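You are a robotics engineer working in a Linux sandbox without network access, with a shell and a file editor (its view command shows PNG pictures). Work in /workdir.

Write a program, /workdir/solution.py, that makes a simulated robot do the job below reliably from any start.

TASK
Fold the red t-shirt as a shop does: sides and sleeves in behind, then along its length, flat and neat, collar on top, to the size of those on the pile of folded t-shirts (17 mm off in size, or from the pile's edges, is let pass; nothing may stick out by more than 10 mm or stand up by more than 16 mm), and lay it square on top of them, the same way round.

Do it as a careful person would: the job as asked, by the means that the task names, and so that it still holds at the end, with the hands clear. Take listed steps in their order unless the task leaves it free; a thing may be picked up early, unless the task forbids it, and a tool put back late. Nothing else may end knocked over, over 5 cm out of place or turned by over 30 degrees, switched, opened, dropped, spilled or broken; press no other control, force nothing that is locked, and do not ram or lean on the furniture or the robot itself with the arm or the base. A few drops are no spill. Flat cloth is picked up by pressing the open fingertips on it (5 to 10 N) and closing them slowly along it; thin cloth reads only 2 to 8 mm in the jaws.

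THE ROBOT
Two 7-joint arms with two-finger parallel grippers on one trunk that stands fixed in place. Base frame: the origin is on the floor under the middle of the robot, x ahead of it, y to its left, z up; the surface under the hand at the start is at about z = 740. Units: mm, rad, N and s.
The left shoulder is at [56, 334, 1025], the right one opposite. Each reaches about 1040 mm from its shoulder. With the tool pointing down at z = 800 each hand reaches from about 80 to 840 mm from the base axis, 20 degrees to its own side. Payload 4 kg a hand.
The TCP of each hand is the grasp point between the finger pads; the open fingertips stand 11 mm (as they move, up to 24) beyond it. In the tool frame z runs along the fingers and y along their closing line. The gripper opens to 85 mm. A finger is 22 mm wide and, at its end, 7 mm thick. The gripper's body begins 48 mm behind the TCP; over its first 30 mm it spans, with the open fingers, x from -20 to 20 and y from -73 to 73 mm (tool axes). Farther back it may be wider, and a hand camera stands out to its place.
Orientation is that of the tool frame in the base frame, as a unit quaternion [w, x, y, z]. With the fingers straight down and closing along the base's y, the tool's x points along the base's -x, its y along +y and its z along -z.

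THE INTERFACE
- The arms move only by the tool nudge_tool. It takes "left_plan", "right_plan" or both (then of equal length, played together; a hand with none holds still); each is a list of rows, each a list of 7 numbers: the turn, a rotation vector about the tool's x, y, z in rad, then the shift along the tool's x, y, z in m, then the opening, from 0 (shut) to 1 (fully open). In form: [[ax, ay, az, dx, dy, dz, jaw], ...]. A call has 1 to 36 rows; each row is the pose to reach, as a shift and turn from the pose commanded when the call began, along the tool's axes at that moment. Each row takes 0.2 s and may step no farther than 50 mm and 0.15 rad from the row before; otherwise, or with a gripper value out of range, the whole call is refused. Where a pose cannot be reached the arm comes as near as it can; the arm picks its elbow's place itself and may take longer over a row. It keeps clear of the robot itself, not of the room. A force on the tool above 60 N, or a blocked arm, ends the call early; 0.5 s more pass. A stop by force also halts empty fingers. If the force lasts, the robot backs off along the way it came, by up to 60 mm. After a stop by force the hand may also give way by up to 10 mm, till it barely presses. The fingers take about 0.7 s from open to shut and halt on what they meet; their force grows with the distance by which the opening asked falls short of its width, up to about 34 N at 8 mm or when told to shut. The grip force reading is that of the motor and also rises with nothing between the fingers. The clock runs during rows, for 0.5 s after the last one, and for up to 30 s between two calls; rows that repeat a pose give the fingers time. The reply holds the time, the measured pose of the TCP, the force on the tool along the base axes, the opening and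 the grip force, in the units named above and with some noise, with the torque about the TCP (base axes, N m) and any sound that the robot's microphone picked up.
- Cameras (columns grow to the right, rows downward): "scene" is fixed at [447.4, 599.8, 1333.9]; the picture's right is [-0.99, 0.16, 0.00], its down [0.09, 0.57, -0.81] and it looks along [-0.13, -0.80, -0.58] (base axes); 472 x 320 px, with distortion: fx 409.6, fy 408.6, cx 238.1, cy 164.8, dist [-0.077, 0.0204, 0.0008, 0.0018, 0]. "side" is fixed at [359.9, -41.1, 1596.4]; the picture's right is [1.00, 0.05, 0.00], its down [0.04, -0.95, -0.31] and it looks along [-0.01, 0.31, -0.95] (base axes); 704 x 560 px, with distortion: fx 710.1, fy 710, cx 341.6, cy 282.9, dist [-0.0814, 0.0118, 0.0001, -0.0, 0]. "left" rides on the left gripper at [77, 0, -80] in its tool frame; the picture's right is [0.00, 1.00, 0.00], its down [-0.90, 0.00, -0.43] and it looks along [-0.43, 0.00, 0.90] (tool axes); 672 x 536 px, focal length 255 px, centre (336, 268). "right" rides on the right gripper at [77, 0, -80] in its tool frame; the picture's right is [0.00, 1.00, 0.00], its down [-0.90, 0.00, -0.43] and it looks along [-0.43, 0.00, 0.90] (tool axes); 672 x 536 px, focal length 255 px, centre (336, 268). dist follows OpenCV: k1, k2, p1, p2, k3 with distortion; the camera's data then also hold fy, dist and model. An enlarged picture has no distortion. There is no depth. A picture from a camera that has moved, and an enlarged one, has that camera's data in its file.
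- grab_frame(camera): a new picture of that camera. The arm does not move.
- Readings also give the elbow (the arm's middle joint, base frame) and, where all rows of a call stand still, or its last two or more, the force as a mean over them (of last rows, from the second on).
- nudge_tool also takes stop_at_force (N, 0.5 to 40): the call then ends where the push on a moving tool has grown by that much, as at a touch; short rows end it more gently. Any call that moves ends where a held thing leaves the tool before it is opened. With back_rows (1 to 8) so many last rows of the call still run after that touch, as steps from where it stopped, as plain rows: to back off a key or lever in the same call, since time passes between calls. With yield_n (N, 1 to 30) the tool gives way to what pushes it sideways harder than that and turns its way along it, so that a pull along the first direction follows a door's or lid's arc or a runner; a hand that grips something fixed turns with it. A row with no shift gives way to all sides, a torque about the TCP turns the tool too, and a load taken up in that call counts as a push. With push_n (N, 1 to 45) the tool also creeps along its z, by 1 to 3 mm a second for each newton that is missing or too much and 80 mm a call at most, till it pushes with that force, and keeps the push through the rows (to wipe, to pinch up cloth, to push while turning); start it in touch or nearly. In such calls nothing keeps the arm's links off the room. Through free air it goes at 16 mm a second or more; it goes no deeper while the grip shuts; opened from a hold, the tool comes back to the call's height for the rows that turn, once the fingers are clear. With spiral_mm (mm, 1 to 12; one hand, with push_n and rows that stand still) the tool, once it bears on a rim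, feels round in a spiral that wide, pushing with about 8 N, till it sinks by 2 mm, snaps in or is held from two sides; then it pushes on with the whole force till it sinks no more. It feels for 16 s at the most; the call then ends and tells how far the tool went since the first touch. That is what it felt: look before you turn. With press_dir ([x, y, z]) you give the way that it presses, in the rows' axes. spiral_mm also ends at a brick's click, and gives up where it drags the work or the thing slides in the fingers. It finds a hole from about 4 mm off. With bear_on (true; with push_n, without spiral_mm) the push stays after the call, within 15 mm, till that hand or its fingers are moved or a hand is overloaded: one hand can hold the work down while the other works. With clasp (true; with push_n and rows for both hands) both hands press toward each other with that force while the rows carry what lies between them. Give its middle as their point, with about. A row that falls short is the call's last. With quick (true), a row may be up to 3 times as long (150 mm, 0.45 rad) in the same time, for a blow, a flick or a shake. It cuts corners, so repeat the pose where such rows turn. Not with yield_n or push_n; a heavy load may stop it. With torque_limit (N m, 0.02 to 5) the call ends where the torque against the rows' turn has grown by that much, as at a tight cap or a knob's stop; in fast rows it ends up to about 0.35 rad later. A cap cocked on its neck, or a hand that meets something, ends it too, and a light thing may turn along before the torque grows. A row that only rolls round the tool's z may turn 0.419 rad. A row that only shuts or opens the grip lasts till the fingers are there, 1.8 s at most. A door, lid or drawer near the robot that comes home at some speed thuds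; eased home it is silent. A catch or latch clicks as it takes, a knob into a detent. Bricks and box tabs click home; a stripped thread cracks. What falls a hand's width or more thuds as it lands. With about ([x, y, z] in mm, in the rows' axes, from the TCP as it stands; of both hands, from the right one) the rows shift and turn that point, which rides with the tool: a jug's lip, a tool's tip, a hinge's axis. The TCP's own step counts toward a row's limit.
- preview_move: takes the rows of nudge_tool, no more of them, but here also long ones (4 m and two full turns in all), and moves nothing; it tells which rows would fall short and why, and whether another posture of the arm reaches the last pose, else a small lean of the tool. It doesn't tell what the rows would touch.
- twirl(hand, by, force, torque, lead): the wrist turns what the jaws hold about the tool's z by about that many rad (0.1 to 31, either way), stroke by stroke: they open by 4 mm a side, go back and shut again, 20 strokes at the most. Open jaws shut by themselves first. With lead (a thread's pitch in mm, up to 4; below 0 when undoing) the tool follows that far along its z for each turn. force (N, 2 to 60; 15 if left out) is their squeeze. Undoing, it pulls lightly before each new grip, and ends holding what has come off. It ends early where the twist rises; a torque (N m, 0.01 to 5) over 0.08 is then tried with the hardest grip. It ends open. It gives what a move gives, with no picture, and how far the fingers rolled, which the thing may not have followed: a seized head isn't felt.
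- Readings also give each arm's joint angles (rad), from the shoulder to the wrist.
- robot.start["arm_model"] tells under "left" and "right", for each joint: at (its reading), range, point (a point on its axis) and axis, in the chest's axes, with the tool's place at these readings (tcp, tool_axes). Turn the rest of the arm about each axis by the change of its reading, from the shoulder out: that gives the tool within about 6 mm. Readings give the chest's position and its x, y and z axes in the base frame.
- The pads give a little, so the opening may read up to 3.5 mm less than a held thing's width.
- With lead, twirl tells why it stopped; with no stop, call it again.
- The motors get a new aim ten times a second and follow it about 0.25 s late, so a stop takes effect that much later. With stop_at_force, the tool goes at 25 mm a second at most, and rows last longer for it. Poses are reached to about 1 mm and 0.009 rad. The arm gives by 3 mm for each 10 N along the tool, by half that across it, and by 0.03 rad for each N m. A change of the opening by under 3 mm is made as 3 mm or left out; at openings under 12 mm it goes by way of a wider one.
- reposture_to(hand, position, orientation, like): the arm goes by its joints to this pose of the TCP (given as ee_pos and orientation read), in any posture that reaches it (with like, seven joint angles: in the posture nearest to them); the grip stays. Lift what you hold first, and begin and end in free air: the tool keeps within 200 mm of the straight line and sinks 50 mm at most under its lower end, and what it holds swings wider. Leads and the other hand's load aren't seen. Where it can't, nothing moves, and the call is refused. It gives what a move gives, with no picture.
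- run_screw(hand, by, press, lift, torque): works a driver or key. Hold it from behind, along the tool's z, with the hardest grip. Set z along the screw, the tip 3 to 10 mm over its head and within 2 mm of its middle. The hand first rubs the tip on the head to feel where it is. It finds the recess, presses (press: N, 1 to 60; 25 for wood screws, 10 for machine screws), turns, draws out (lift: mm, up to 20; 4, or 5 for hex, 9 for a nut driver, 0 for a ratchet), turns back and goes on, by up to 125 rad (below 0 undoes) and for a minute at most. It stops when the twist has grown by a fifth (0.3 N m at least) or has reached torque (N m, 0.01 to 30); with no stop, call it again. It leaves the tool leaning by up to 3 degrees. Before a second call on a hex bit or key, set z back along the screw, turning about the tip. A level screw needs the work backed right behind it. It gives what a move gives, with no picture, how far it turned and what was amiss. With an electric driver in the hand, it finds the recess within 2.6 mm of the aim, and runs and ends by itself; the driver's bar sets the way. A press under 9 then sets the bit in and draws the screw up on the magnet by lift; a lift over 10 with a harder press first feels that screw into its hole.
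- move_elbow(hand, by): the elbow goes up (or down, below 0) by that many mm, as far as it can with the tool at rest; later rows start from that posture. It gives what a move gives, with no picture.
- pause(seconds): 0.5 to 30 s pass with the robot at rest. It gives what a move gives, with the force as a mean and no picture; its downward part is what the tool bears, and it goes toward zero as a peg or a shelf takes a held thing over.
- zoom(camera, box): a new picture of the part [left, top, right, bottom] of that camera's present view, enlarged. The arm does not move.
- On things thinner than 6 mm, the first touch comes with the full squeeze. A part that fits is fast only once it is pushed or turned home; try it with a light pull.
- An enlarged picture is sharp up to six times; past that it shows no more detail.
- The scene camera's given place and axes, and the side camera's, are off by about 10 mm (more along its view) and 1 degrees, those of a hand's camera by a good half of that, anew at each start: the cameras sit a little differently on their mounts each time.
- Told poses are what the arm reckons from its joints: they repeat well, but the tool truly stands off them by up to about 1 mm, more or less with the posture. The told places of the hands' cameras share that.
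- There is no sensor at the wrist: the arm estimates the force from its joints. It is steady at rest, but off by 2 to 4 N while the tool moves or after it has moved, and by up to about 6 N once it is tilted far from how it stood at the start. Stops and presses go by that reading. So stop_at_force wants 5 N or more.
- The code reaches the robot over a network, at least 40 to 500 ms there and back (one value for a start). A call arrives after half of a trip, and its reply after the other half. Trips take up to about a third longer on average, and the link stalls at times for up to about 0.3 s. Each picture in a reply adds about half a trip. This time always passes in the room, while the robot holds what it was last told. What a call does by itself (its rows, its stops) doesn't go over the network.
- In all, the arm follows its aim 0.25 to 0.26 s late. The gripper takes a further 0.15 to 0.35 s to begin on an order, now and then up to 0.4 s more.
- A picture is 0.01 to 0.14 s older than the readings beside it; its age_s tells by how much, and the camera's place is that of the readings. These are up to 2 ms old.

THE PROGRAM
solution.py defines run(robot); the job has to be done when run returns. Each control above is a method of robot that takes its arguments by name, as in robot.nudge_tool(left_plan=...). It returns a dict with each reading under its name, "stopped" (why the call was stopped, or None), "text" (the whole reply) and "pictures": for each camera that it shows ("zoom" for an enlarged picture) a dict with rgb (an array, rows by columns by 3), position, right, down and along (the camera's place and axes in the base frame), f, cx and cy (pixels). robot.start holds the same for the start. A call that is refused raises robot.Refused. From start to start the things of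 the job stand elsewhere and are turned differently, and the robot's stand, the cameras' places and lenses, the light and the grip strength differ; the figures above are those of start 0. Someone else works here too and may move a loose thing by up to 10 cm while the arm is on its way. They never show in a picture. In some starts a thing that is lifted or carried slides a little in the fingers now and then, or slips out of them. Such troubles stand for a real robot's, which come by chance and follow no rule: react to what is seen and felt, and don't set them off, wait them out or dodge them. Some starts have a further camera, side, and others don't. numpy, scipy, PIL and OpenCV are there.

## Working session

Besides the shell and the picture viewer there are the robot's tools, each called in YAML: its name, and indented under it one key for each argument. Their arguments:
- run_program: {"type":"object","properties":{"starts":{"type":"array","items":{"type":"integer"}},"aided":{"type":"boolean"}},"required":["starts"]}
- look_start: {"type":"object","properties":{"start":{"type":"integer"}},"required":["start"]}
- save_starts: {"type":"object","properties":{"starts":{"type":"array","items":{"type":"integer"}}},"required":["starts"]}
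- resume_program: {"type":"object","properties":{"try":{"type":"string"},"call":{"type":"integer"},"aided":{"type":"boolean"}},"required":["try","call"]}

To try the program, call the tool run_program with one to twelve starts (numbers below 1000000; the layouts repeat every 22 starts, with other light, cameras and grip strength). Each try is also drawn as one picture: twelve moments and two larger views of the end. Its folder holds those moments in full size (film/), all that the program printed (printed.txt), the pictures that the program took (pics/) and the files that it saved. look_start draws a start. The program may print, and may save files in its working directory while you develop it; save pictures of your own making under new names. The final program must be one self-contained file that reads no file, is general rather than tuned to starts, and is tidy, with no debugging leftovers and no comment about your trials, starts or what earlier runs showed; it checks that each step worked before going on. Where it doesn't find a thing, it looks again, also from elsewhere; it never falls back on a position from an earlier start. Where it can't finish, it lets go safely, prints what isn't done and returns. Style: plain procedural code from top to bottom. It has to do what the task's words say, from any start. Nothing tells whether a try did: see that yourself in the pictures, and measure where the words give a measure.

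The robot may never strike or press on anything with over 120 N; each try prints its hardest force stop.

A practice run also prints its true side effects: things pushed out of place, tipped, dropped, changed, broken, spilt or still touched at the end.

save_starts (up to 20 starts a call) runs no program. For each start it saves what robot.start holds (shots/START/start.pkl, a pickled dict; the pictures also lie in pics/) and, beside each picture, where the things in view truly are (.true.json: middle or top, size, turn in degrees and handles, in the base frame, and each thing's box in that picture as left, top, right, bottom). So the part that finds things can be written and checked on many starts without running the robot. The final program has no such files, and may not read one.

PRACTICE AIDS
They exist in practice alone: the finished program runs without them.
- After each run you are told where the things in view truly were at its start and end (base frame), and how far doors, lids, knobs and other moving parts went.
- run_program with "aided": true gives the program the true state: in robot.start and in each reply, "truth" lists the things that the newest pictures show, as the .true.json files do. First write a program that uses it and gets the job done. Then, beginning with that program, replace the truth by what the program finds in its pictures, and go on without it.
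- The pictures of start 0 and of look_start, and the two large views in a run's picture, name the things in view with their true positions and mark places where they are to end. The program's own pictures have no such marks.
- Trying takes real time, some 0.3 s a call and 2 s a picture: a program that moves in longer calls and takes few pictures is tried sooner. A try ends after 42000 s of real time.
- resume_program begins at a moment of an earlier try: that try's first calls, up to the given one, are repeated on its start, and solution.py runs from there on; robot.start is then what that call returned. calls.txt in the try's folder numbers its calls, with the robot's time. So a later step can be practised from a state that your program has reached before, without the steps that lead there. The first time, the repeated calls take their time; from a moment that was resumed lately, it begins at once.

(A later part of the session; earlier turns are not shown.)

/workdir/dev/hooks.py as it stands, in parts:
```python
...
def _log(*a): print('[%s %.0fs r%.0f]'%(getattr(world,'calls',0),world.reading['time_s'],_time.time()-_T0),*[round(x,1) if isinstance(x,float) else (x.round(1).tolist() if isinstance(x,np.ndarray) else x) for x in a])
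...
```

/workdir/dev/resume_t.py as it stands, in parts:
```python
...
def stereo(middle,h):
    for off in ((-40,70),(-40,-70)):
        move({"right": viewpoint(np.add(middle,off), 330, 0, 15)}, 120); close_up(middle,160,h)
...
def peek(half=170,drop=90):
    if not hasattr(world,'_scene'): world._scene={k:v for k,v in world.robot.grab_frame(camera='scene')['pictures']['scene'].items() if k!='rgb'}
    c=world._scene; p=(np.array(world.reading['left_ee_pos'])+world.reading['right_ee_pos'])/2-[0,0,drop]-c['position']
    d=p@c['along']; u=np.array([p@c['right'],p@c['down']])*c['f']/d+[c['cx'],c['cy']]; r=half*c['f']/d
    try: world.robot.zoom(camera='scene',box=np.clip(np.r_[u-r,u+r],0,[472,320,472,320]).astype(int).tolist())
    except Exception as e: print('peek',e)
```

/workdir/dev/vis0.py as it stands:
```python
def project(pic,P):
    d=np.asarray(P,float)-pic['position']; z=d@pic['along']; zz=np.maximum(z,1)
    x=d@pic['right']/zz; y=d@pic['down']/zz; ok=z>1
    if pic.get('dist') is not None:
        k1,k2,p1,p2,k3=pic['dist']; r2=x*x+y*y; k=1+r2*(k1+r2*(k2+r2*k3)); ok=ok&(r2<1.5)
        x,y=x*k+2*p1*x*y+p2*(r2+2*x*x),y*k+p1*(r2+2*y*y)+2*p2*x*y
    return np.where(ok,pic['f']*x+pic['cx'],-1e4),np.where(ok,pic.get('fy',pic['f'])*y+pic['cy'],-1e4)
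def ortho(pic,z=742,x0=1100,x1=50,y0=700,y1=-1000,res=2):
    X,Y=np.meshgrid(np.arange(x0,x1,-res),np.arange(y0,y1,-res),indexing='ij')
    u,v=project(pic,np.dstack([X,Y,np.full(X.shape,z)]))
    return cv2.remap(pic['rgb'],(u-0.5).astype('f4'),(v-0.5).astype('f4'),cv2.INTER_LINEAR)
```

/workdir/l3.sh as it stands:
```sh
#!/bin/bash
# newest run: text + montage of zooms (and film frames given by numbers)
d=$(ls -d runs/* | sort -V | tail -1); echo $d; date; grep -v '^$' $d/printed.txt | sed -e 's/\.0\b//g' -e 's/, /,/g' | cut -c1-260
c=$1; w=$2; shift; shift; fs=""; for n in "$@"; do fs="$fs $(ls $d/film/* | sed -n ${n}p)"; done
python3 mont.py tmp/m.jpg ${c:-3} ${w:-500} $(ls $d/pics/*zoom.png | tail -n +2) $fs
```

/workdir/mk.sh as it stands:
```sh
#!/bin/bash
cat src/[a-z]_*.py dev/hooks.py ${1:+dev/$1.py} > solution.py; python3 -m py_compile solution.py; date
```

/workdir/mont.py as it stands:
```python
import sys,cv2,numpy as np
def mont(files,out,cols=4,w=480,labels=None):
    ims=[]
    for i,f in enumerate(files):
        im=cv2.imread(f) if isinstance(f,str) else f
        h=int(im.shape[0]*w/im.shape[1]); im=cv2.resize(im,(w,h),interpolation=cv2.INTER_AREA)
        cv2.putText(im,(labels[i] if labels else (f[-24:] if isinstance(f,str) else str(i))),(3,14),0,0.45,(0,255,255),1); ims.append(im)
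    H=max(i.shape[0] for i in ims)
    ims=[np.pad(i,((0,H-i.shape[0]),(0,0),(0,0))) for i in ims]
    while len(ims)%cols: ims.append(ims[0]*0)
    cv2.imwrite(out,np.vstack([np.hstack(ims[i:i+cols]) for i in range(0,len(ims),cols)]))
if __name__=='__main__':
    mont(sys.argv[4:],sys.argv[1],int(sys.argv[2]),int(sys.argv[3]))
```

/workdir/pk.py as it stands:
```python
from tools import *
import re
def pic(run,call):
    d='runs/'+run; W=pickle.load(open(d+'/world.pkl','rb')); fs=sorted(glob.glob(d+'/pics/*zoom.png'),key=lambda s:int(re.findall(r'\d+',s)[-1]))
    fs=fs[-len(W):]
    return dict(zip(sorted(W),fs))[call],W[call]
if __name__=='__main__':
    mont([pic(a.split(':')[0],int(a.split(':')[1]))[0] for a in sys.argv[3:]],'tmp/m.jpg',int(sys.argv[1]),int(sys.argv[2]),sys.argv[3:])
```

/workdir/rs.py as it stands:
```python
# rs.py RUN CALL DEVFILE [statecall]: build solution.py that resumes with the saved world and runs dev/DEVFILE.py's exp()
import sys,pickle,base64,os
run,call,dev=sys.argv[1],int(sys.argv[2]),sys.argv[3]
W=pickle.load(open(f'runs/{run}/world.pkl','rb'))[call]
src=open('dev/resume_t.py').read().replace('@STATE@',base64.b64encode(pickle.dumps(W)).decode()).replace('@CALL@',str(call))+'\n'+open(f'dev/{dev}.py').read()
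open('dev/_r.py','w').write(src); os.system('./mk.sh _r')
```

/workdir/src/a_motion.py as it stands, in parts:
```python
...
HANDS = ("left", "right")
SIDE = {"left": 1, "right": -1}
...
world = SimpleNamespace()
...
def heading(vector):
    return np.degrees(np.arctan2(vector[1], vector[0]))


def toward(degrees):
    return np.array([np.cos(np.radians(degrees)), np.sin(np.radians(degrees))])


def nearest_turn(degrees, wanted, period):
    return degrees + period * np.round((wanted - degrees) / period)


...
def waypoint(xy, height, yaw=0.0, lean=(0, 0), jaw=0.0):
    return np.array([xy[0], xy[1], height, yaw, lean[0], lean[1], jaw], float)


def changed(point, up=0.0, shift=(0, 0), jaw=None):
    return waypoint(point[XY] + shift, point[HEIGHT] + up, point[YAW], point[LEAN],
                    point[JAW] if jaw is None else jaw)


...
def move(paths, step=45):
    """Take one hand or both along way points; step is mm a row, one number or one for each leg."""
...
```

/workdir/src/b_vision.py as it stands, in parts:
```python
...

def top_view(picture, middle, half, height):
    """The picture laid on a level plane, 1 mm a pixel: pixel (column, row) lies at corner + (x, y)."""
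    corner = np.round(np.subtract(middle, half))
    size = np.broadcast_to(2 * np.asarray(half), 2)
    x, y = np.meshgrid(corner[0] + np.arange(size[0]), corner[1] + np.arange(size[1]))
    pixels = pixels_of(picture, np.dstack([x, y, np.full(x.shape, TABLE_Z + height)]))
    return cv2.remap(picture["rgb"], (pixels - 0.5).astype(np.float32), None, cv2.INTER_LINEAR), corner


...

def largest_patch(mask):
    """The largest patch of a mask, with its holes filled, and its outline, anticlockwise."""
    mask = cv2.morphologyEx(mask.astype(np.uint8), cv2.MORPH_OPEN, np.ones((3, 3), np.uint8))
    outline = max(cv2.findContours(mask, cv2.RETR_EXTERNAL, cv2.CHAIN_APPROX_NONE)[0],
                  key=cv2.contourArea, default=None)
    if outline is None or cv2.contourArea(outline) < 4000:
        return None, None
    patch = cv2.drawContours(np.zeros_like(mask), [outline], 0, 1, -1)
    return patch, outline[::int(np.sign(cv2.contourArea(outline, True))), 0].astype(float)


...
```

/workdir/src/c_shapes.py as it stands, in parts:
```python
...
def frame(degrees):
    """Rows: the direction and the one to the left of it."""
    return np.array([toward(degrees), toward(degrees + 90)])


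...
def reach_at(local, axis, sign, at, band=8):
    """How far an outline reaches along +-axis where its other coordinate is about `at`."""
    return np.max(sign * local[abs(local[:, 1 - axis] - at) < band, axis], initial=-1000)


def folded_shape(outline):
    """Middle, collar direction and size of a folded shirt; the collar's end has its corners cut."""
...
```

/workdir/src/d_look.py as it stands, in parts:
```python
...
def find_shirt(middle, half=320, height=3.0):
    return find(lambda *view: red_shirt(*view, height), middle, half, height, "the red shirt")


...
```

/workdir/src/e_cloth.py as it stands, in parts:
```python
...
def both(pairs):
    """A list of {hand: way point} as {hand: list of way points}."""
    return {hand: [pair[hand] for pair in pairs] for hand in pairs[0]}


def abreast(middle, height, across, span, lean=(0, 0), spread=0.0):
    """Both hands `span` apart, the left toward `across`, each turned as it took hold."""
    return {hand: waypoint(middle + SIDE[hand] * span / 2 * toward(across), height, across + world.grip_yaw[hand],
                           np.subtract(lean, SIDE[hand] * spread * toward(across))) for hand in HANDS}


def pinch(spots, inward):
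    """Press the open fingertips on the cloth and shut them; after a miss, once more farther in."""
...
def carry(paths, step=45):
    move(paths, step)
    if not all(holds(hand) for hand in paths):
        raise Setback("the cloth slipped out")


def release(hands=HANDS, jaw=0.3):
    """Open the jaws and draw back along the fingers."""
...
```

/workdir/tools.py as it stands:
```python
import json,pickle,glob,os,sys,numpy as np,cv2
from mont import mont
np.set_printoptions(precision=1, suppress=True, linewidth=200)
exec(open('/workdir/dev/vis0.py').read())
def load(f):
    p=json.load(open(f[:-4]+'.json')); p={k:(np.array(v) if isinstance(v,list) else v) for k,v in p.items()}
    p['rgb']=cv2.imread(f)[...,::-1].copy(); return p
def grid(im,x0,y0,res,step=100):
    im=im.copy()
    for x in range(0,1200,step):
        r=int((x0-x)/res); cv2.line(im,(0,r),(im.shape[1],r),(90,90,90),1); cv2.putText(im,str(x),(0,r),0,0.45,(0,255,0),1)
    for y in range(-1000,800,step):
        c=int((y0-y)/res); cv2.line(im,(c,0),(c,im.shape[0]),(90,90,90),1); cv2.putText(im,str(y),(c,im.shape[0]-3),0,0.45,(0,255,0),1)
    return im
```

resume_program:
  try: "022_start3"
  call: 99
  aided: true

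```text
start 3: the program ran to its end; ended at 334 s after 19 calls; force stops 0; side effects: none; picture: runs/024_start3/film.png
truly, at the start (base frame, mm): red t-shirt middle [553.0, 156.0, 762.0], its own corners (two of the hem, then the upper outer ends) [[501.0, 147.0, 745.0], [520.0, 157.0, 742.0], [593.0, 101.0, 741.0], [464.0, 231.0, 741.0]], the middle of its top edge [599.0, 203.0, 742.0], 23% lying open; folded teal t-shirt middle [441.0, -292.0, 771.0], turned -108.0 degrees; folded yellow t-shirt middle [451.0, -291.0, 750.0], turned -110.0 degrees
truly, at the end (base frame, mm): red t-shirt middle [466.0, -299.0, 798.0], its own corners (two of the hem, then the upper outer ends) [[509.0, -267.0, 811.0], [503.0, -343.0, 833.0], [431.0, -310.0, 788.0], [509.0, -259.0, 791.0]], the middle of its top edge [506.0, -310.0, 806.0], 22% lying open; folded teal t-shirt middle [441.0, -292.0, 771.0], turned -108.0 degrees; folded yellow t-shirt middle [451.0, -291.0, 750.0], turned -110.0 degrees
```

```bash
cd /workdir && sed -i 's#\*.png | grep -v /000_)#*zoom.png | tail -n +2)#' l3.sh; ./l3.sh 4 400
```

```text
runs/024_start3
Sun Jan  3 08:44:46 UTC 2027
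[101 299s r1]   truth [[551,312,742],[473,306,743],[495,166,755],[572,211,757]] [513,274,742] open 0.3 top 779 corners [[412,286],[436,83],[618,100],[584,313]]
[101 299s r1] -110 [np.float64(71.12475740274228),np.float64(-71.3242897346172)] [np.float64(108.53237869111412),np.float64(105.55681884207893)]
[103 307s r73]   pinch ('l',[582,266],11.6,10.5) ('r',[441,250],9.6,8.4)
[105 307s r78]   truth [[561,292,742],[468,296,759],[494,193,755],[568,240,746]] [517,273,744] open 0.2 top 783 corners [[420,271],[434,114],[616,137],[584,285]]
[107 310s r132]   truth [[566,206,909],[475,215,939],[497,155,867],[572,179,910]] [523,195,927] open 0.1 top 967 corners [[427,191],[427,132],[607,124],[609,191]]
[109 312s r160]   truth [[568,194,996],[477,204,1028],[498,143,955],[575,167,997]] [525,184,1015] open 0.1 top 1055 corners [[428,180],[427,121],[607,111],[611,180]]
[110 319s r299] [11.2,9.2]
[114 331s r351]   truth [[509,-267,811],[503,-343,833],[431,-310,788],[509,-259,791]] [506,-310,806] open 0.2 top 835 corners [[363,-367],[520,-408],[569,-241],[428,-197]]
[114 331s r351] final [-59.3,-103.2] [121.8,91.9] 87 [191.7,178.2]
[116 332s r352]   truth [[509,-267,811],[503,-343,833],[431,-310,788],[509,-259,791]] [506,-310,806] open 0.2 top 835 corners [[363,-367],[520,-408],[569,-241],[428,-197]]
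[118 334s r353]   truth [[509,-267,811],[503,-343,833],[431,-310,788],[509,-259,791]] [506,-310,806] open 0.2 top 835 corners [[363,-367],[520,-408],[569,-241],[428,-197]]
```

View /workdir/tmp/m.jpg

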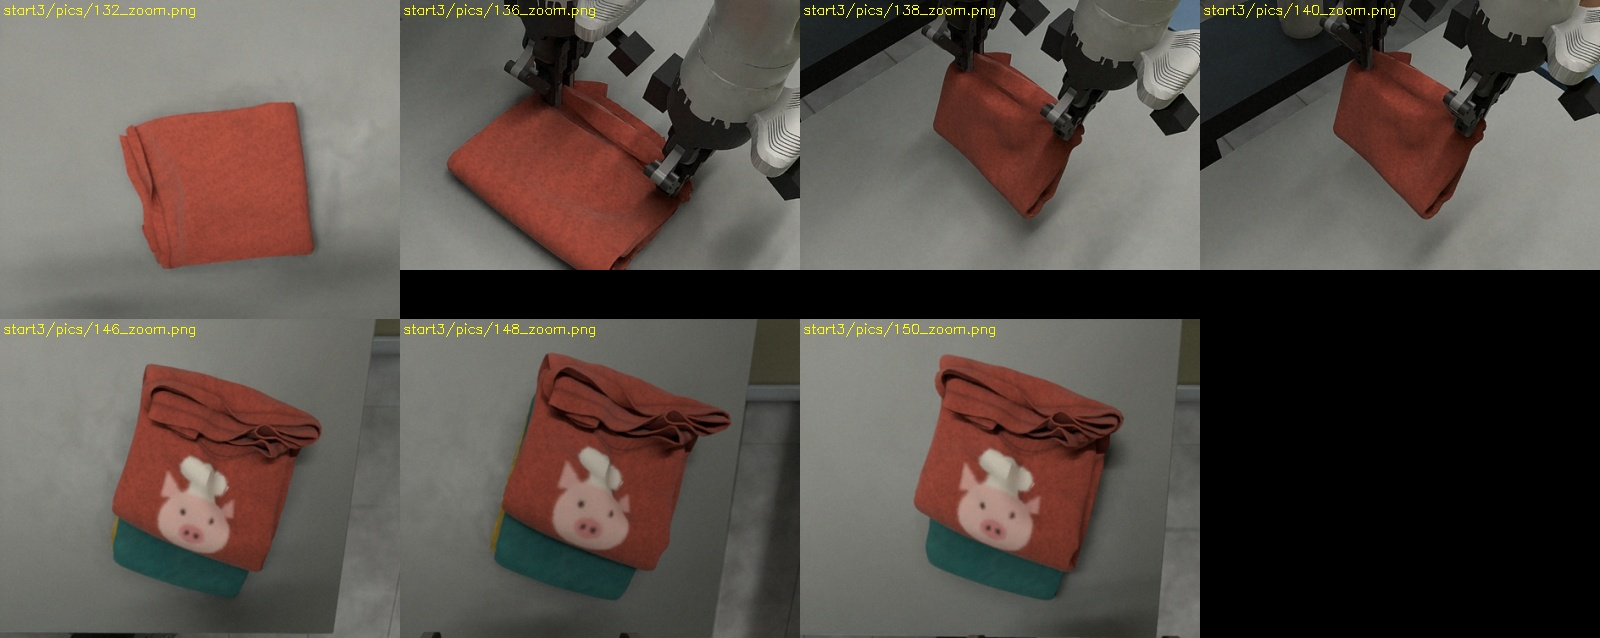

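```bash
cd /workdir && cat > dev/f2.py <<'E'
LEVEL=100
def exp():
    pile=world.pile
    packet=folded_shape(find_shirt(world.place+(0,110),190,14).outline)
    axes=frame(nearest_turn(packet.angle,-85,90))
    local=(packet.outline-packet.middle)@axes.T
    top=local[:,0].min()
    edges=[sign*(reach_at(local,1,sign,top+LEVEL)-12) for sign in (1,-1)]
    l,r=[packet.middle+np.array([top+LEVEL,edge])@axes for edge in edges]
    middle,span,across=(l+r)/2,np.linalg.norm(l-r),heading(l-r)
    world.grip_yaw=dict.fromkeys(HANDS,-90)
    pinch({h:changed(s,jaw=0.45) for h,s in abreast(middle,-1,across,span,spread=18).items()},{h:-SIDE[h]*toward(across) for h in HANDS})
    peek(150,0)
    carry(both([abreast(middle,60,across,span,spread=18)]),20); peek(150,30)
    carry(both([abreast(middle,130,across,span,spread=18)]),20); peek(150,50)
    carry(both([abreast(middle,130,across,span-30,spread=18)]),20); peek(150,50)
    carry(both([abreast(middle,130,across,span,spread=18),abreast(middle,8,across,span,spread=18)]),20)
    release(jaw=0.35)
    find_shirt(world.place+(0,110),190,14)
E
python3 rs.py 022_start3 99 f2
```

```text
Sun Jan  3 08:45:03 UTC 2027
```

resume_program:
  try: "022_start3"
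  call: 99
  aided: true

```text
start 3: the program ran to its end; ended at 315 s after 16 calls; force stops 0; side effects: none; picture: runs/025_start3/film.png
truly, at the start (base frame, mm): red t-shirt middle [553.0, 156.0, 762.0], its own corners (two of the hem, then the upper outer ends) [[501.0, 147.0, 745.0], [520.0, 157.0, 742.0], [593.0, 101.0, 741.0], [464.0, 231.0, 741.0]], the middle of its top edge [599.0, 203.0, 742.0], 23% lying open; folded teal t-shirt middle [441.0, -292.0, 771.0], turned -108.0 degrees; folded yellow t-shirt middle [451.0, -291.0, 750.0], turned -110.0 degrees
truly, at the end (base frame, mm): red t-shirt middle [522.0, 183.0, 752.0], its own corners (two of the hem, then the upper outer ends) [[559.0, 307.0, 742.0], [463.0, 298.0, 742.0], [497.0, 167.0, 756.0], [576.0, 214.0, 750.0]], the middle of its top edge [512.0, 275.0, 742.0], 27% lying open; folded teal t-shirt middle [441.0, -292.0, 771.0], turned -108.0 degrees
```

```bash
cd /workdir && ./l3.sh 3 450
```

```text
runs/025_start3
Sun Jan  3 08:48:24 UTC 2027
[101 299s r2]   truth [[551,312,742],[473,306,743],[495,166,755],[572,211,757]] [513,274,742] open 0.3 top 779 corners [[412,286],[436,83],[618,100],[584,313]]
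[103 304s r34]   pinch ('l',[597,215],6,6.4) ('r',[439,197],5.6,5.5)
[105 304s r40]   truth [[554,308,742],[474,306,742],[497,167,754],[575,211,745]] [514,273,742] open 0.3 top 781 corners [[414,286],[438,86],[618,103],[586,309]]
[107 306s r68]   truth [[559,299,760],[463,291,750],[496,167,783],[578,214,784]] [512,268,764] open 0.2 top 817 corners [[413,280],[439,89],[616,111],[583,309]]
[109 307s r93]   truth [[560,299,835],[463,291,824],[495,167,858],[578,213,858]] [513,268,838] open 0.2 top 892 corners [[413,281],[438,90],[615,110],[583,308]]
[111 308s r111]   truth [[563,300,831],[461,296,820],[499,170,844],[572,213,855]] [514,271,828] open 0.2 top 894 corners [[423,287],[439,96],[610,109],[581,307]]
[115 314s r167]   truth [[559,307,742],[463,298,742],[497,167,756],[576,214,750]] [512,275,742] open 0.3 top 777 corners [[414,287],[437,86],[618,106],[593,303]]
```

View /workdir/tmp/m.jpg

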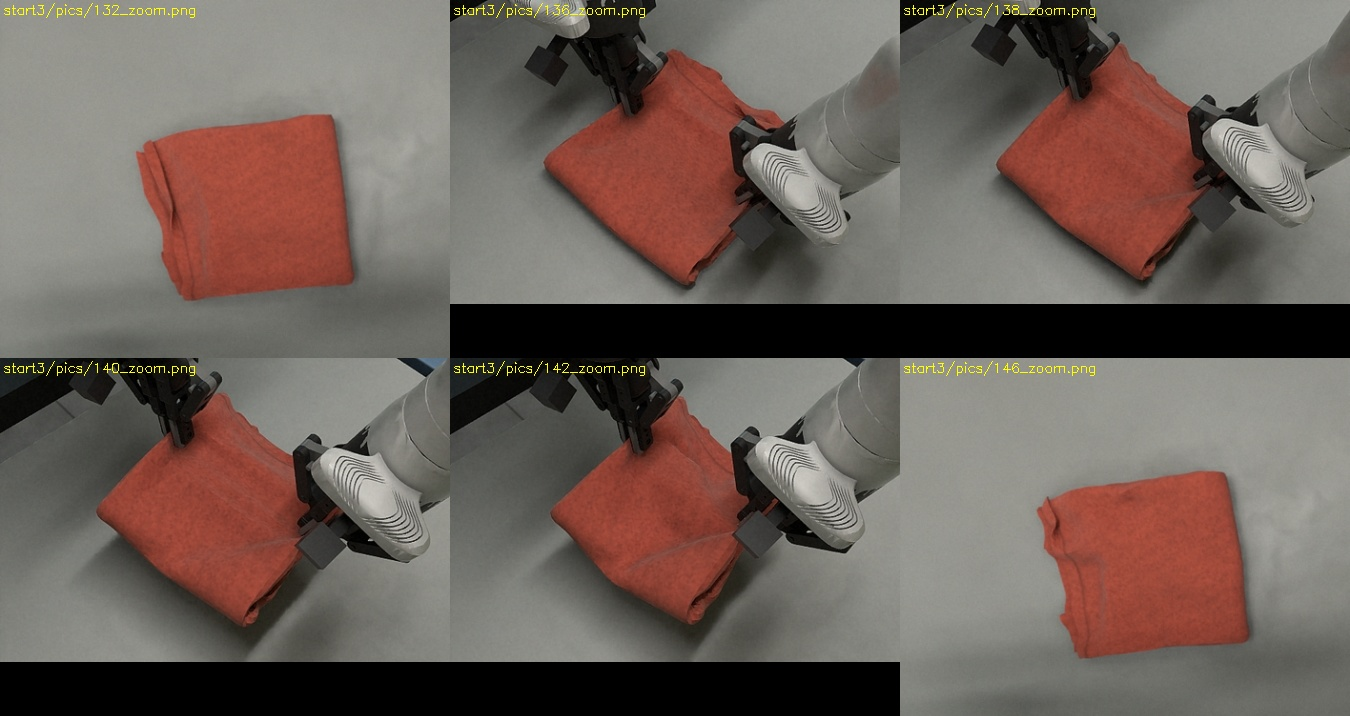

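```bash
cd /workdir && cat > dev/f3.py <<'E'
def J(): _log('J',np.array(world.reading['left_joint angles']),np.array(world.reading['right_joint angles']),[world.reading[h+'_gripper_width'] for h in HANDS])
def take_sides(packet,grip):
    axes=frame(nearest_turn(packet.angle,-85,90))
    local=(packet.outline-packet.middle)@axes.T
    edges=[sign*(reach_at(local,1,sign,0)-12) for sign in (1,-1)]
    l,r=[packet.middle+np.array([0,edge])@axes for edge in edges]
    middle,span,across=(l+r)/2,np.linalg.norm(l-r),heading(l-r)
    world.grip_yaw=grip
    pinch({h:changed(s,jaw=0.45) for h,s in abreast(middle,-1,across,span,spread=18).items()},{h:-SIDE[h]*toward(across) for h in HANDS})
    return middle,span,across
def exp():
    pile=world.pile
    packet=folded_shape(find_shirt(world.place+(0,110),190,14).outline)
    middle,span,across=take_sides(packet,dict(left=90,right=-90))
    J()
    m=np.array([520,0])
    carry(both([abreast(middle,100,across,span,spread=18),abreast(m,160,40,span,spread=40),abreast(m,170,75,span+4,spread=90)]),30); J(); peek(170,20)
    for a in (60,120,180):
        world.grip_yaw=dict(left=90-a,right=-90+a)
        carry(both([abreast(m,170,75,span+4,spread=90)]),100 ); 
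        if a!=60 or 1: J(); peek(170,20)
    carry(both([abreast(m,160,40,span,spread=40),abreast(world.place,90,5,span,spread=18),abreast(world.place,8,5,span,spread=18)]),[30,30,15]); J()
    release(jaw=0.35)
    packet=folded_shape(find_shirt(world.place,190,14).outline); _log(packet.size)
    stereo(world.place,20)
E
python3 rs.py 022_start3 99 f3
```

```text
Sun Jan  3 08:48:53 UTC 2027
```

resume_program:
  try: "022_start3"
  call: 99
  aided: true

```text
start 3: the program ran to its end; ended at 339 s after 23 calls; force stops 0; side effects: none; picture: runs/026_start3/film.png
truly, at the start (base frame, mm): red t-shirt middle [553.0, 156.0, 762.0], its own corners (two of the hem, then the upper outer ends) [[501.0, 147.0, 745.0], [520.0, 157.0, 742.0], [593.0, 101.0, 741.0], [464.0, 231.0, 741.0]], the middle of its top edge [599.0, 203.0, 742.0], 23% lying open; folded teal t-shirt middle [441.0, -292.0, 771.0], turned -108.0 degrees; folded yellow t-shirt middle [451.0, -291.0, 750.0], turned -110.0 degrees
truly, at the end (base frame, mm): red t-shirt middle [540.0, 105.0, 760.0], its own corners (two of the hem, then the upper outer ends) [[595.0, 60.0, 742.0], [495.0, 26.0, 741.0], [515.0, 123.0, 759.0], [588.0, 89.0, 755.0]], the middle of its top edge [550.0, 32.0, 746.0], 18% lying open; folded teal t-shirt middle [441.0, -292.0, 771.0], turned -108.0 degrees; folded yellow t-shirt middle [451.0, -291.0, 750.0], turned -110.0 degrees
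```

```bash
cd /workdir && ./l3.sh 4 400
```

```text
runs/026_start3
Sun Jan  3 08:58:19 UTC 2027
[101 299s r2]   truth [[551,312,742],[473,306,743],[495,166,755],[572,211,757]] [513,274,742] open 0.3 top 779 corners [[412,286],[436,83],[618,100],[584,313]]
[103 306s r34]   pinch ('l',[597,205],6,6.1) ('r',[440,187],4.8,6.7)
[103 306s r34] J [0.2,1.1,0.2,1,-0.2,1.4,-1.7] [1.6,1.3,1.2,1.4,-1.1,1,-1.8] [6,4.8]
[104 314s r204] J [-0.2,1.2,-0.2,1.3,-1.1,1.7,-2.2] [-0.6,1.2,-0.6,2.1,1.7,-1,-1.5] [5.2,4.4]
[106 314s r208]   truth [[476,76,834],[455,-27,819],[539,-27,892],[522,57,897]] [478,16,843] open 0.2 top 913 corners [[431,-70],[573,-105],[623,60],[479,109]]
[107 316s r255] J [-0.5,1.4,-0.8,1.3,-0.6,1.3,-1.4] [-0.9,1.6,-1.1,2.1,2,-0.5,-0.7] [5.2,4.4]
[108 316s r256]   truth [[518,61,803],[504,-36,798],[536,-27,922],[532,54,895]] [518,3,825] open 0.2 top 947 corners [[472,-81],[575,-112],[625,60],[505,95]]
[109 317s r298] J [-0.6,1.6,-1.3,1.3,-0.1,1.2,-0.7] [-1,1.7,-1.2,2.1,2.4,-0.3,-0] [5.2,4.4]
[110 317s r301]   truth [[556,48,800],[530,-45,798],[513,-18,934],[545,52,899]] [558,-7,837] open 0.1 top 975 corners [[476,-85],[545,-100],[597,66],[537,97]]
[111 319s r366] J [-0.7,1.8,-1.6,1.3,0.2,1.2,0.1] [-1,1.8,-1.3,2.1,2.9,-0.2,0.5] [5.2,4.4]
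[112 319s r370]   truth [[591,35,831],[561,-52,826],[490,-13,908],[545,51,915]] [559,-5,876] open 0.1 top 933 corners [[458,-74],[555,-99],[601,60],[500,95]]
[113 324s r498] J [0.1,1.4,-1.2,0.7,0.9,1.7,0.8] [0.4,1.1,-1,1.7,1.4,1.1,-0.3] [5.2,4.4]
[118 335s r527]   truth [[595,60,742],[495,26,741],[515,123,759],[588,89,755]] [550,32,746] open 0.2 top 788 corners [[445,157],[462,20],[631,51],[614,168]]
[118 335s r527] [184,169.1]
[120 337s r528]   truth [[595,60,742],[495,26,741],[515,123,759],[588,89,755]] [550,32,746] open 0.2 top 788 corners [[445,157],[462,20],[631,51],[614,168]]
[122 339s r530]   truth [[595,60,742],[495,26,741],[515,123,759],[588,89,755]] [550,32,746] open 0.2 top 788 corners [[445,157],[462,20],[631,51],[614,168]]
```

View /workdir/tmp/m.jpg

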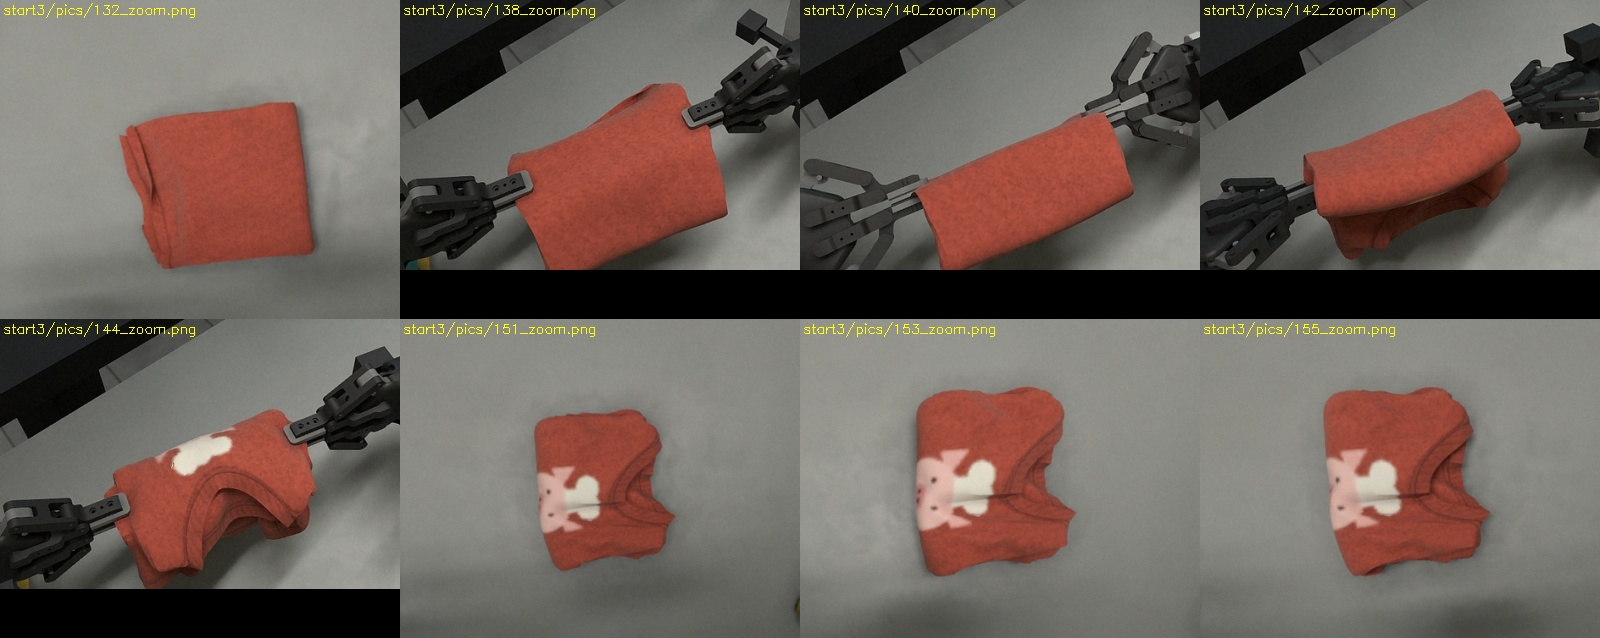

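```bash
cd /workdir && cat > dev/f4.py <<'E'
def exp():
    packet=folded_shape(find_shirt(world.place+(0,110),190,14).outline)
    stereo(packet.middle,20)
    axes=frame(nearest_turn(packet.angle,-85,90))
    path=[]
    for t,s in [(-50,0),(-25,0),(0,0),(25,0),(50,0),(25,-22),(0,-22),(-25,-22),(-25,22),(0,22),(25,22)]:
        p=waypoint(packet.middle+np.array([t,s])@axes,9,-85,jaw=0.35)
        path+=[changed(p,40),p,p,changed(p,40)]
    move({'right':[changed(path[0],80)]},120)
    move({'right':path})
    find_shirt(packet.middle,190,14)
    stereo(packet.middle,20)
E
python3 rs.py 022_start3 99 f4
cat > hm.py <<'E'
from tools import *
import re
S={}; exec(''.join(open(f).read() for f in sorted(glob.glob('src/[a-c]_*.py'))),S); world=S['world']
def height_map(pics,middle,base,half=140):
    hs=np.arange(base-4,base+56,1.5); cost=[]
    for h in hs:
        v=[]
        for p in pics:
            g=np.log(S['top_view'](p,middle,half,h)[0][...,0].astype(np.float32)+8)
            g=cv2.GaussianBlur(g,(0,0),0.7)-cv2.GaussianBlur(g,(0,0),3); v.append(g/np.sqrt(cv2.GaussianBlur(g*g,(0,0),4)+1e-6))
        cost.append(cv2.GaussianBlur(v[0]*v[1],(0,0),6))
    cost=np.array(cost); return hs[cost.argmax(0)]-base,cost.max(0)
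def show(d,i,base=None):
    W=pickle.load(open(d+'/world.pkl','rb')); w=W[max(W)]; vars(world).update(w)
    fs=sorted(glob.glob(d+'/pics/*zoom.png'),key=lambda s:int(re.findall(r'\d+',s)[-1]))
    pics=[load(fs[i]),load(fs[i+1])]
    m=(pics[0]['position']+pics[1]['position'])[:2]/2+(40,0)
    base=42 if np.linalg.norm(m-world.pile.middle)<60 else 0
    H,c=height_map(pics,m,base)
    im=S['top_view'](pics[0],m,140,base+20)[0]; red=(im[...,0]>1.4*im[...,1].astype(float)).astype(np.uint8); red=S['largest_patch'](red)[0]; red=cv2.erode(red,np.ones((17,17),np.uint8))>0
    print(d,'heights pct 5,25,50,75,95,99.5',np.percentile(H[red],[5,25,50,75,95,99.5]),'ncc %.2f'%np.median(c[red]))
    col=cv2.applyColorMap(np.clip(H*6,0,255).astype(np.uint8),cv2.COLORMAP_JET)*red[...,None]
    T=lambda a:a.swapaxes(0,1)[::-1,::-1].copy()
    return [T(im[...,::-1]),T(col)]
if __name__=='__main__':
    ims=[];lab=[]
    for a in sys.argv[2:]:
        g,i=a.split(':')
        for d in sorted(glob.glob('runs/'+g),key=lambda s:int(re.findall(r'\d+',s)[-1])):
            try: ims+=show(d,int(i)); lab+=[d[5:],'']
            except Exception as e: print(d,e)
    mont(ims,'tmp/m.jpg',int(sys.argv[1]),280,lab)
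E
```

```text
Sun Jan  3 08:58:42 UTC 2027
```

resume_program:
  try: "022_start3"
  call: 99
  aided: true

```text
start 3: the program ran to its end; ended at 320 s after 15 calls; force stops 0; side effects: none; picture: runs/027_start3/film.png
truly, at the start (base frame, mm): red t-shirt middle [553.0, 156.0, 762.0], its own corners (two of the hem, then the upper outer ends) [[501.0, 147.0, 745.0], [520.0, 157.0, 742.0], [593.0, 101.0, 741.0], [464.0, 231.0, 741.0]], the middle of its top edge [599.0, 203.0, 742.0], 23% lying open; folded teal t-shirt middle [441.0, -292.0, 771.0], turned -108.0 degrees; folded yellow t-shirt middle [451.0, -291.0, 750.0], turned -110.0 degrees
truly, at the end (base frame, mm): red t-shirt middle [519.0, 182.0, 752.0], its own corners (two of the hem, then the upper outer ends) [[550.0, 311.0, 742.0], [472.0, 306.0, 743.0], [493.0, 165.0, 752.0], [571.0, 212.0, 750.0]], the middle of its top edge [513.0, 274.0, 742.0], 28% lying open
```

```bash
cd /workdir && ./l3.sh 4 400; python3 hm.py 4 027_start3:2 027_start3:-2
```

```text
runs/027_start3
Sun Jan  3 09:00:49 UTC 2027
[101 299s r2]   truth [[551,312,742],[473,306,743],[495,166,755],[572,211,757]] [513,274,742] open 0.3 top 779 corners [[412,286],[436,83],[618,100],[584,313]]
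[103 300s r3]   truth [[551,312,742],[473,306,743],[495,166,755],[572,211,757]] [513,274,742] open 0.3 top 779 corners [[412,286],[436,83],[618,100],[584,313]]
[105 302s r5]   truth [[551,312,742],[473,306,743],[495,166,755],[572,211,757]] [513,274,742] open 0.3 top 779 corners [[412,286],[436,83],[618,100],[584,313]]
[110 316s r87]   truth [[550,311,742],[472,306,743],[493,165,752],[571,212,750]] [513,274,742] open 0.3 top 783 corners [[411,285],[436,82],[614,102],[581,314]]
[112 318s r89]   truth [[550,311,742],[472,306,743],[493,165,752],[571,212,750]] [513,274,742] open 0.3 top 783 corners [[411,285],[436,82],[614,102],[581,314]]
[114 320s r91]   truth [[550,311,742],[472,306,743],[493,165,752],[571,212,750]] [513,274,742] open 0.3 top 783 corners [[411,285],[436,82],[614,102],[581,314]]
runs/027_start3 heights pct 5,25,50,75,95,99.5 [11.  20.  26.  29.  33.5 47. ] ncc 0.78
runs/027_start3 heights pct 5,25,50,75,95,99.5 [ 9.5 17.  21.5 24.5 33.5 48.5] ncc 0.76
```

View /workdir/tmp/m.jpg

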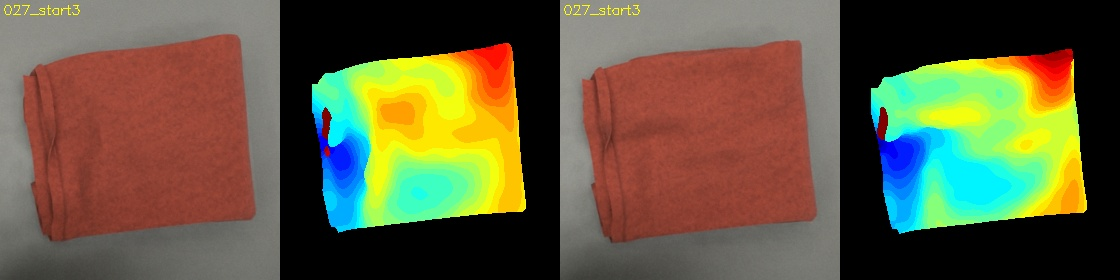

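```bash
cd /workdir && python3 - <<'E'
s=open('dev/f4.py').read()
s=s.replace("    stereo(packet.middle,20)\n    axes","    axes").replace("[(-50,0),(-25,0),(0,0),(25,0),(50,0),(25,-22),(0,-22),(-25,-22),(-25,22),(0,22),(25,22)]","[(92,65),(92,22),(92,-22),(92,-65)]").replace(",9,-85",",8,-85")
open('dev/f4.py','w').write(s)
E
python3 rs.py 022_start3 99 f4
python3 - <<'E'
import json,glob,numpy as np
for s in range(22):
    T={}
    for f in glob.glob(f'/workdir/shots/{s}/**/*.true.json',recursive=True):
        j=json.load(open(f)); j=j if isinstance(j,list) else j.get('things',[])
        for t in j: T[t['name']]=t
    t=[v for k,v in T.items() if 'teal' in k]
    if s==0: print(t)
    if not t: print(s,'none'); continue
    t=t[0]; m=np.array(t.get('middle',t.get('pos',t.get('center'))))[:2]; a=np.radians(t.get('yaw',t.get('turn',t.get('yaw_deg')))+90)
    l=m+80*np.array([-np.sin(a),np.cos(a)]); print(s,m,round(np.degrees(a)),round(np.linalg.norm(l-(58,332))),end=' | ')
E
```

```text
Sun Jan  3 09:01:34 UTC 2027
[{'name': 'folded teal t-shirt', 'centre': [531.0, -301.0, 771.0], 'size': [189.0, 229.0, 21.0], 'yaw': -65.0, 'tilt': 0, 'foot_top_z': [761.0, 782.0], 'box': [0, 211, 119, 333]}]Traceback (most recent call last):
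  File "<stdin>", line 10, in <module>
IndexError: too many indices for array: array is 0-dimensional, but 1 were indexed
```

resume_program:
  try: "022_start3"
  call: 99
  aided: true

```text
start 3: the program ran to its end; ended at 311 s after 10 calls; force stops 0; side effects: none; picture: runs/028_start3/film.png
truly, at the start (base frame, mm): red t-shirt middle [553.0, 156.0, 762.0], its own corners (two of the hem, then the upper outer ends) [[501.0, 147.0, 745.0], [520.0, 157.0, 742.0], [593.0, 101.0, 741.0], [464.0, 231.0, 741.0]], the middle of its top edge [599.0, 203.0, 742.0], 23% lying open; folded teal t-shirt middle [441.0, -292.0, 771.0], turned -108.0 degrees; folded yellow t-shirt middle [451.0, -291.0, 750.0], turned -110.0 degrees
truly, at the end (base frame, mm): red t-shirt middle [521.0, 179.0, 751.0], its own corners (two of the hem, then the upper outer ends) [[553.0, 307.0, 742.0], [474.0, 302.0, 743.0], [496.0, 165.0, 755.0], [573.0, 207.0, 757.0]], the middle of its top edge [513.0, 273.0, 742.0], 28% lying open
```

```bash
cd /workdir && ./l3.sh 4 400 | tail -1; python3 hm.py 2 028_start3:-2; cp tmp/m.jpg tmp/a.jpg; python3 pk.py 1 400 022_start10:17;  python3 mont.py tmp/m.jpg 2 560 tmp/a.jpg tmp/m.jpg
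```

```text
[109 311s r38]   truth [[553,307,742],[474,302,743],[496,165,755],[573,207,757]] [513,273,742] open 0.3 top 772 corners [[419,287],[444,74],[617,95],[585,308]]
runs/028_start3 heights pct 5,25,50,75,95,99.5 [11.  18.5 23.  26.  29.  50. ] ncc 0.77
```

View /workdir/tmp/m.jpg

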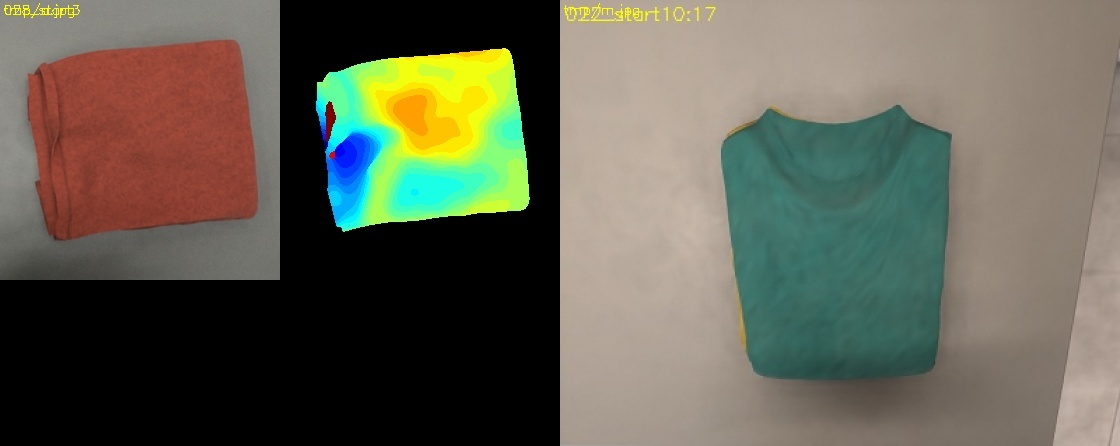

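```bash
cd /workdir && python3 - <<'E'
import json,glob,numpy as np
P={}
for s in range(22):
    T={}
    for f in glob.glob(f'/workdir/shots/{s}/**/*.true.json',recursive=True):
        j=json.load(open(f)); j=j if isinstance(j,list) else j.get('things',[])
        for t in j: T[t['name']]=t
    t=[v for k,v in T.items() if 'teal' in k]
    if not t: print(s,'none'); continue
    t=t[0]; m=np.array(t['centre'])[:2]; a=np.radians(t['yaw']+90); P[s]=[*m.tolist(),t['yaw']+90]
    l=m+80*np.array([-np.sin(a),np.cos(a)]); print(s,m,round(np.degrees(a)),round(np.linalg.norm(l-(58,332))),end=' | ')
json.dump(P,open('dev/piles.json','w'))
E
cat > t4.py <<'E'
from tools import *
import re
from pk import pic
S={}; exec(''.join(open(f).read() for f in sorted(glob.glob('src/[a-z]_*.py'))),S); world=S['world']
def states(g):
    for d in sorted(glob.glob('runs/'+g),key=lambda s:int(re.findall(r'\d+',s)[-1])):
        for c in re.findall(r'^\[(\d+) .*edges_in_place',open(d+'/printed.txt').read(),re.M):
            f,w=pic(d[5:],int(c)); vars(world).update(w)
            yield d.split('start')[-1]+':'+c,S['flat_pose'](S['red_shirt'](load(f),world.place+(20,0),340,3))
if __name__=='__main__':
  for n,s in states(sys.argv[1]):
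    if s.area<108000: continue
    edge=S['evenly'](S['FLAT_SHIRT'],6); gaps=S['cKDTree'](s.local).query(edge)[0]
    sh=gaps[(edge[:,0]<100)&(abs(edge[:,1])<150)]; b=gaps[edge[:,0]>215]
    h=S['hem_corners'](s)
    print(n,int(s.area/1000),'ang %d sh max %.0f p80 %.0f body max %.0f p85 %.0f'%(s.angle,sh.max(),np.percentile(sh,80),b.max(),np.percentile(b,85)),'len %d'%np.ptp(s.local[:,0]),h and int(np.linalg.norm(h[0].tip-h[1].tip)))
E
echo; python3 t4.py '022_*'
```

```text
0 [ 531. -301.] 25 712 | 1 [ 638. -524.] 21 956 | 2 [ 587. -322.] -2 783 | 3 [ 441. -292.] -18 683 | 4 [ 576. -537.] 27 932 | 5 [ 540. -384.] -24 823 | 6 [ 529. -536.] 14 910 | 7 [ 638. -275.] -24 813 | 8 [ 386. -342.] 17 671 | 9 [ 580. -483.] -20 921 | 10 [ 449. -464.] 1 815 | 11 [ 676. -420.] 22 897 | 12 [ 465. -430.] 32 784 | 13 [ 545. -408.] -23 844 | 14 [ 497. -727.] -25 1094 | 15 [ 611. -383.] 22 827 | 16 [ 664. -405.] -2 896 | 17 [ 537. -431.] -7 840 | 18 [ 636. -457.] 11 906 | 19 [ 566. -488.] 7 893 | 20 [ 526. -443.] -16 853 | 21 [ 572. -369.] 9 799 | 
0:53 110 ang -17 sh max 109 p80 98 body max 10 p85 3 len 396 303
0:61 135 ang -84 sh max 19 p80 12 body max 8 p85 5 len 427 None
0:114 129 ang -88 sh max 9 p80 8 body max 25 p85 18 len 420 None
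0:121 137 ang 0 sh max 18 p80 9 body max 8 p85 2 len 427 310
0:129 134 ang -86 sh max 16 p80 12 body max 8 p85 7 len 424 None
1:39 141 ang -84 sh max 6 p80 4 body max 9 p85 6 len 432 None
2:70 140 ang -84 sh max 6 p80 4 body max 9 p85 6 len 436 None
3:71 116 ang 4 sh max 81 p80 73 body max 12 p85 3 len 371 305
3:79 136 ang -84 sh max 11 p80 7 body max 4 p85 3 len 435 None
4:40 140 ang -84 sh max 6 p80 4 body max 8 p85 7 len 431 None
5:39 137 ang -87 sh max 5 p80 3 body max 26 p85 15 len 430 None
5:45 143 ang 0 sh max 19 p80 16 body max 5 p85 4 len 422 316
5:53 138 ang -86 sh max 6 p80 3 body max 19 p85 12 len 431 None
5:59 143 ang 0 sh max 26 p80 20 body max 5 p85 4 len 419 317
5:67 140 ang -85 sh max 11 p80 5 body max 13 p85 9 len 436 None
6:39 140 ang -85 sh max 16 p80 7 body max 6 p85 5 len 437 None
6:52 127 ang 0 sh max 73 p80 65 body max 8 p85 3 len 372 311
6:60 144 ang -85 sh max 6 p80 3 body max 6 p85 5 len 436 None
7:43 109 ang -172 sh max 151 p80 138 body max 77 p85 65 len 327 None
7:72 115 ang 1 sh max 82 p80 77 body max 4 p85 2 len 355 313
7:80 138 ang -83 sh max 6 p80 3 body max 8 p85 3 len 437 309
8:52 131 ang -91 sh max 5 p80 3 body max 39 p85 24 len 431 None
8:59 148 ang 1 sh max 4 p80 2 body max 6 p85 5 len 438 313
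8:67 137 ang -85 sh max 12 p80 7 body max 14 p85 8 len 423 None
9:45 140 ang -85 sh max 5 p80 3 body max 7 p85 5 len 438 None
10:40 137 ang -86 sh max 5 p80 3 body max 18 p85 10 len 433 None
10:46 143 ang 0 sh max 5 p80 2 body max 5 p85 4 len 436 315
10:54 141 ang -84 sh max 6 p80 3 body max 7 p85 5 len 431 None
```

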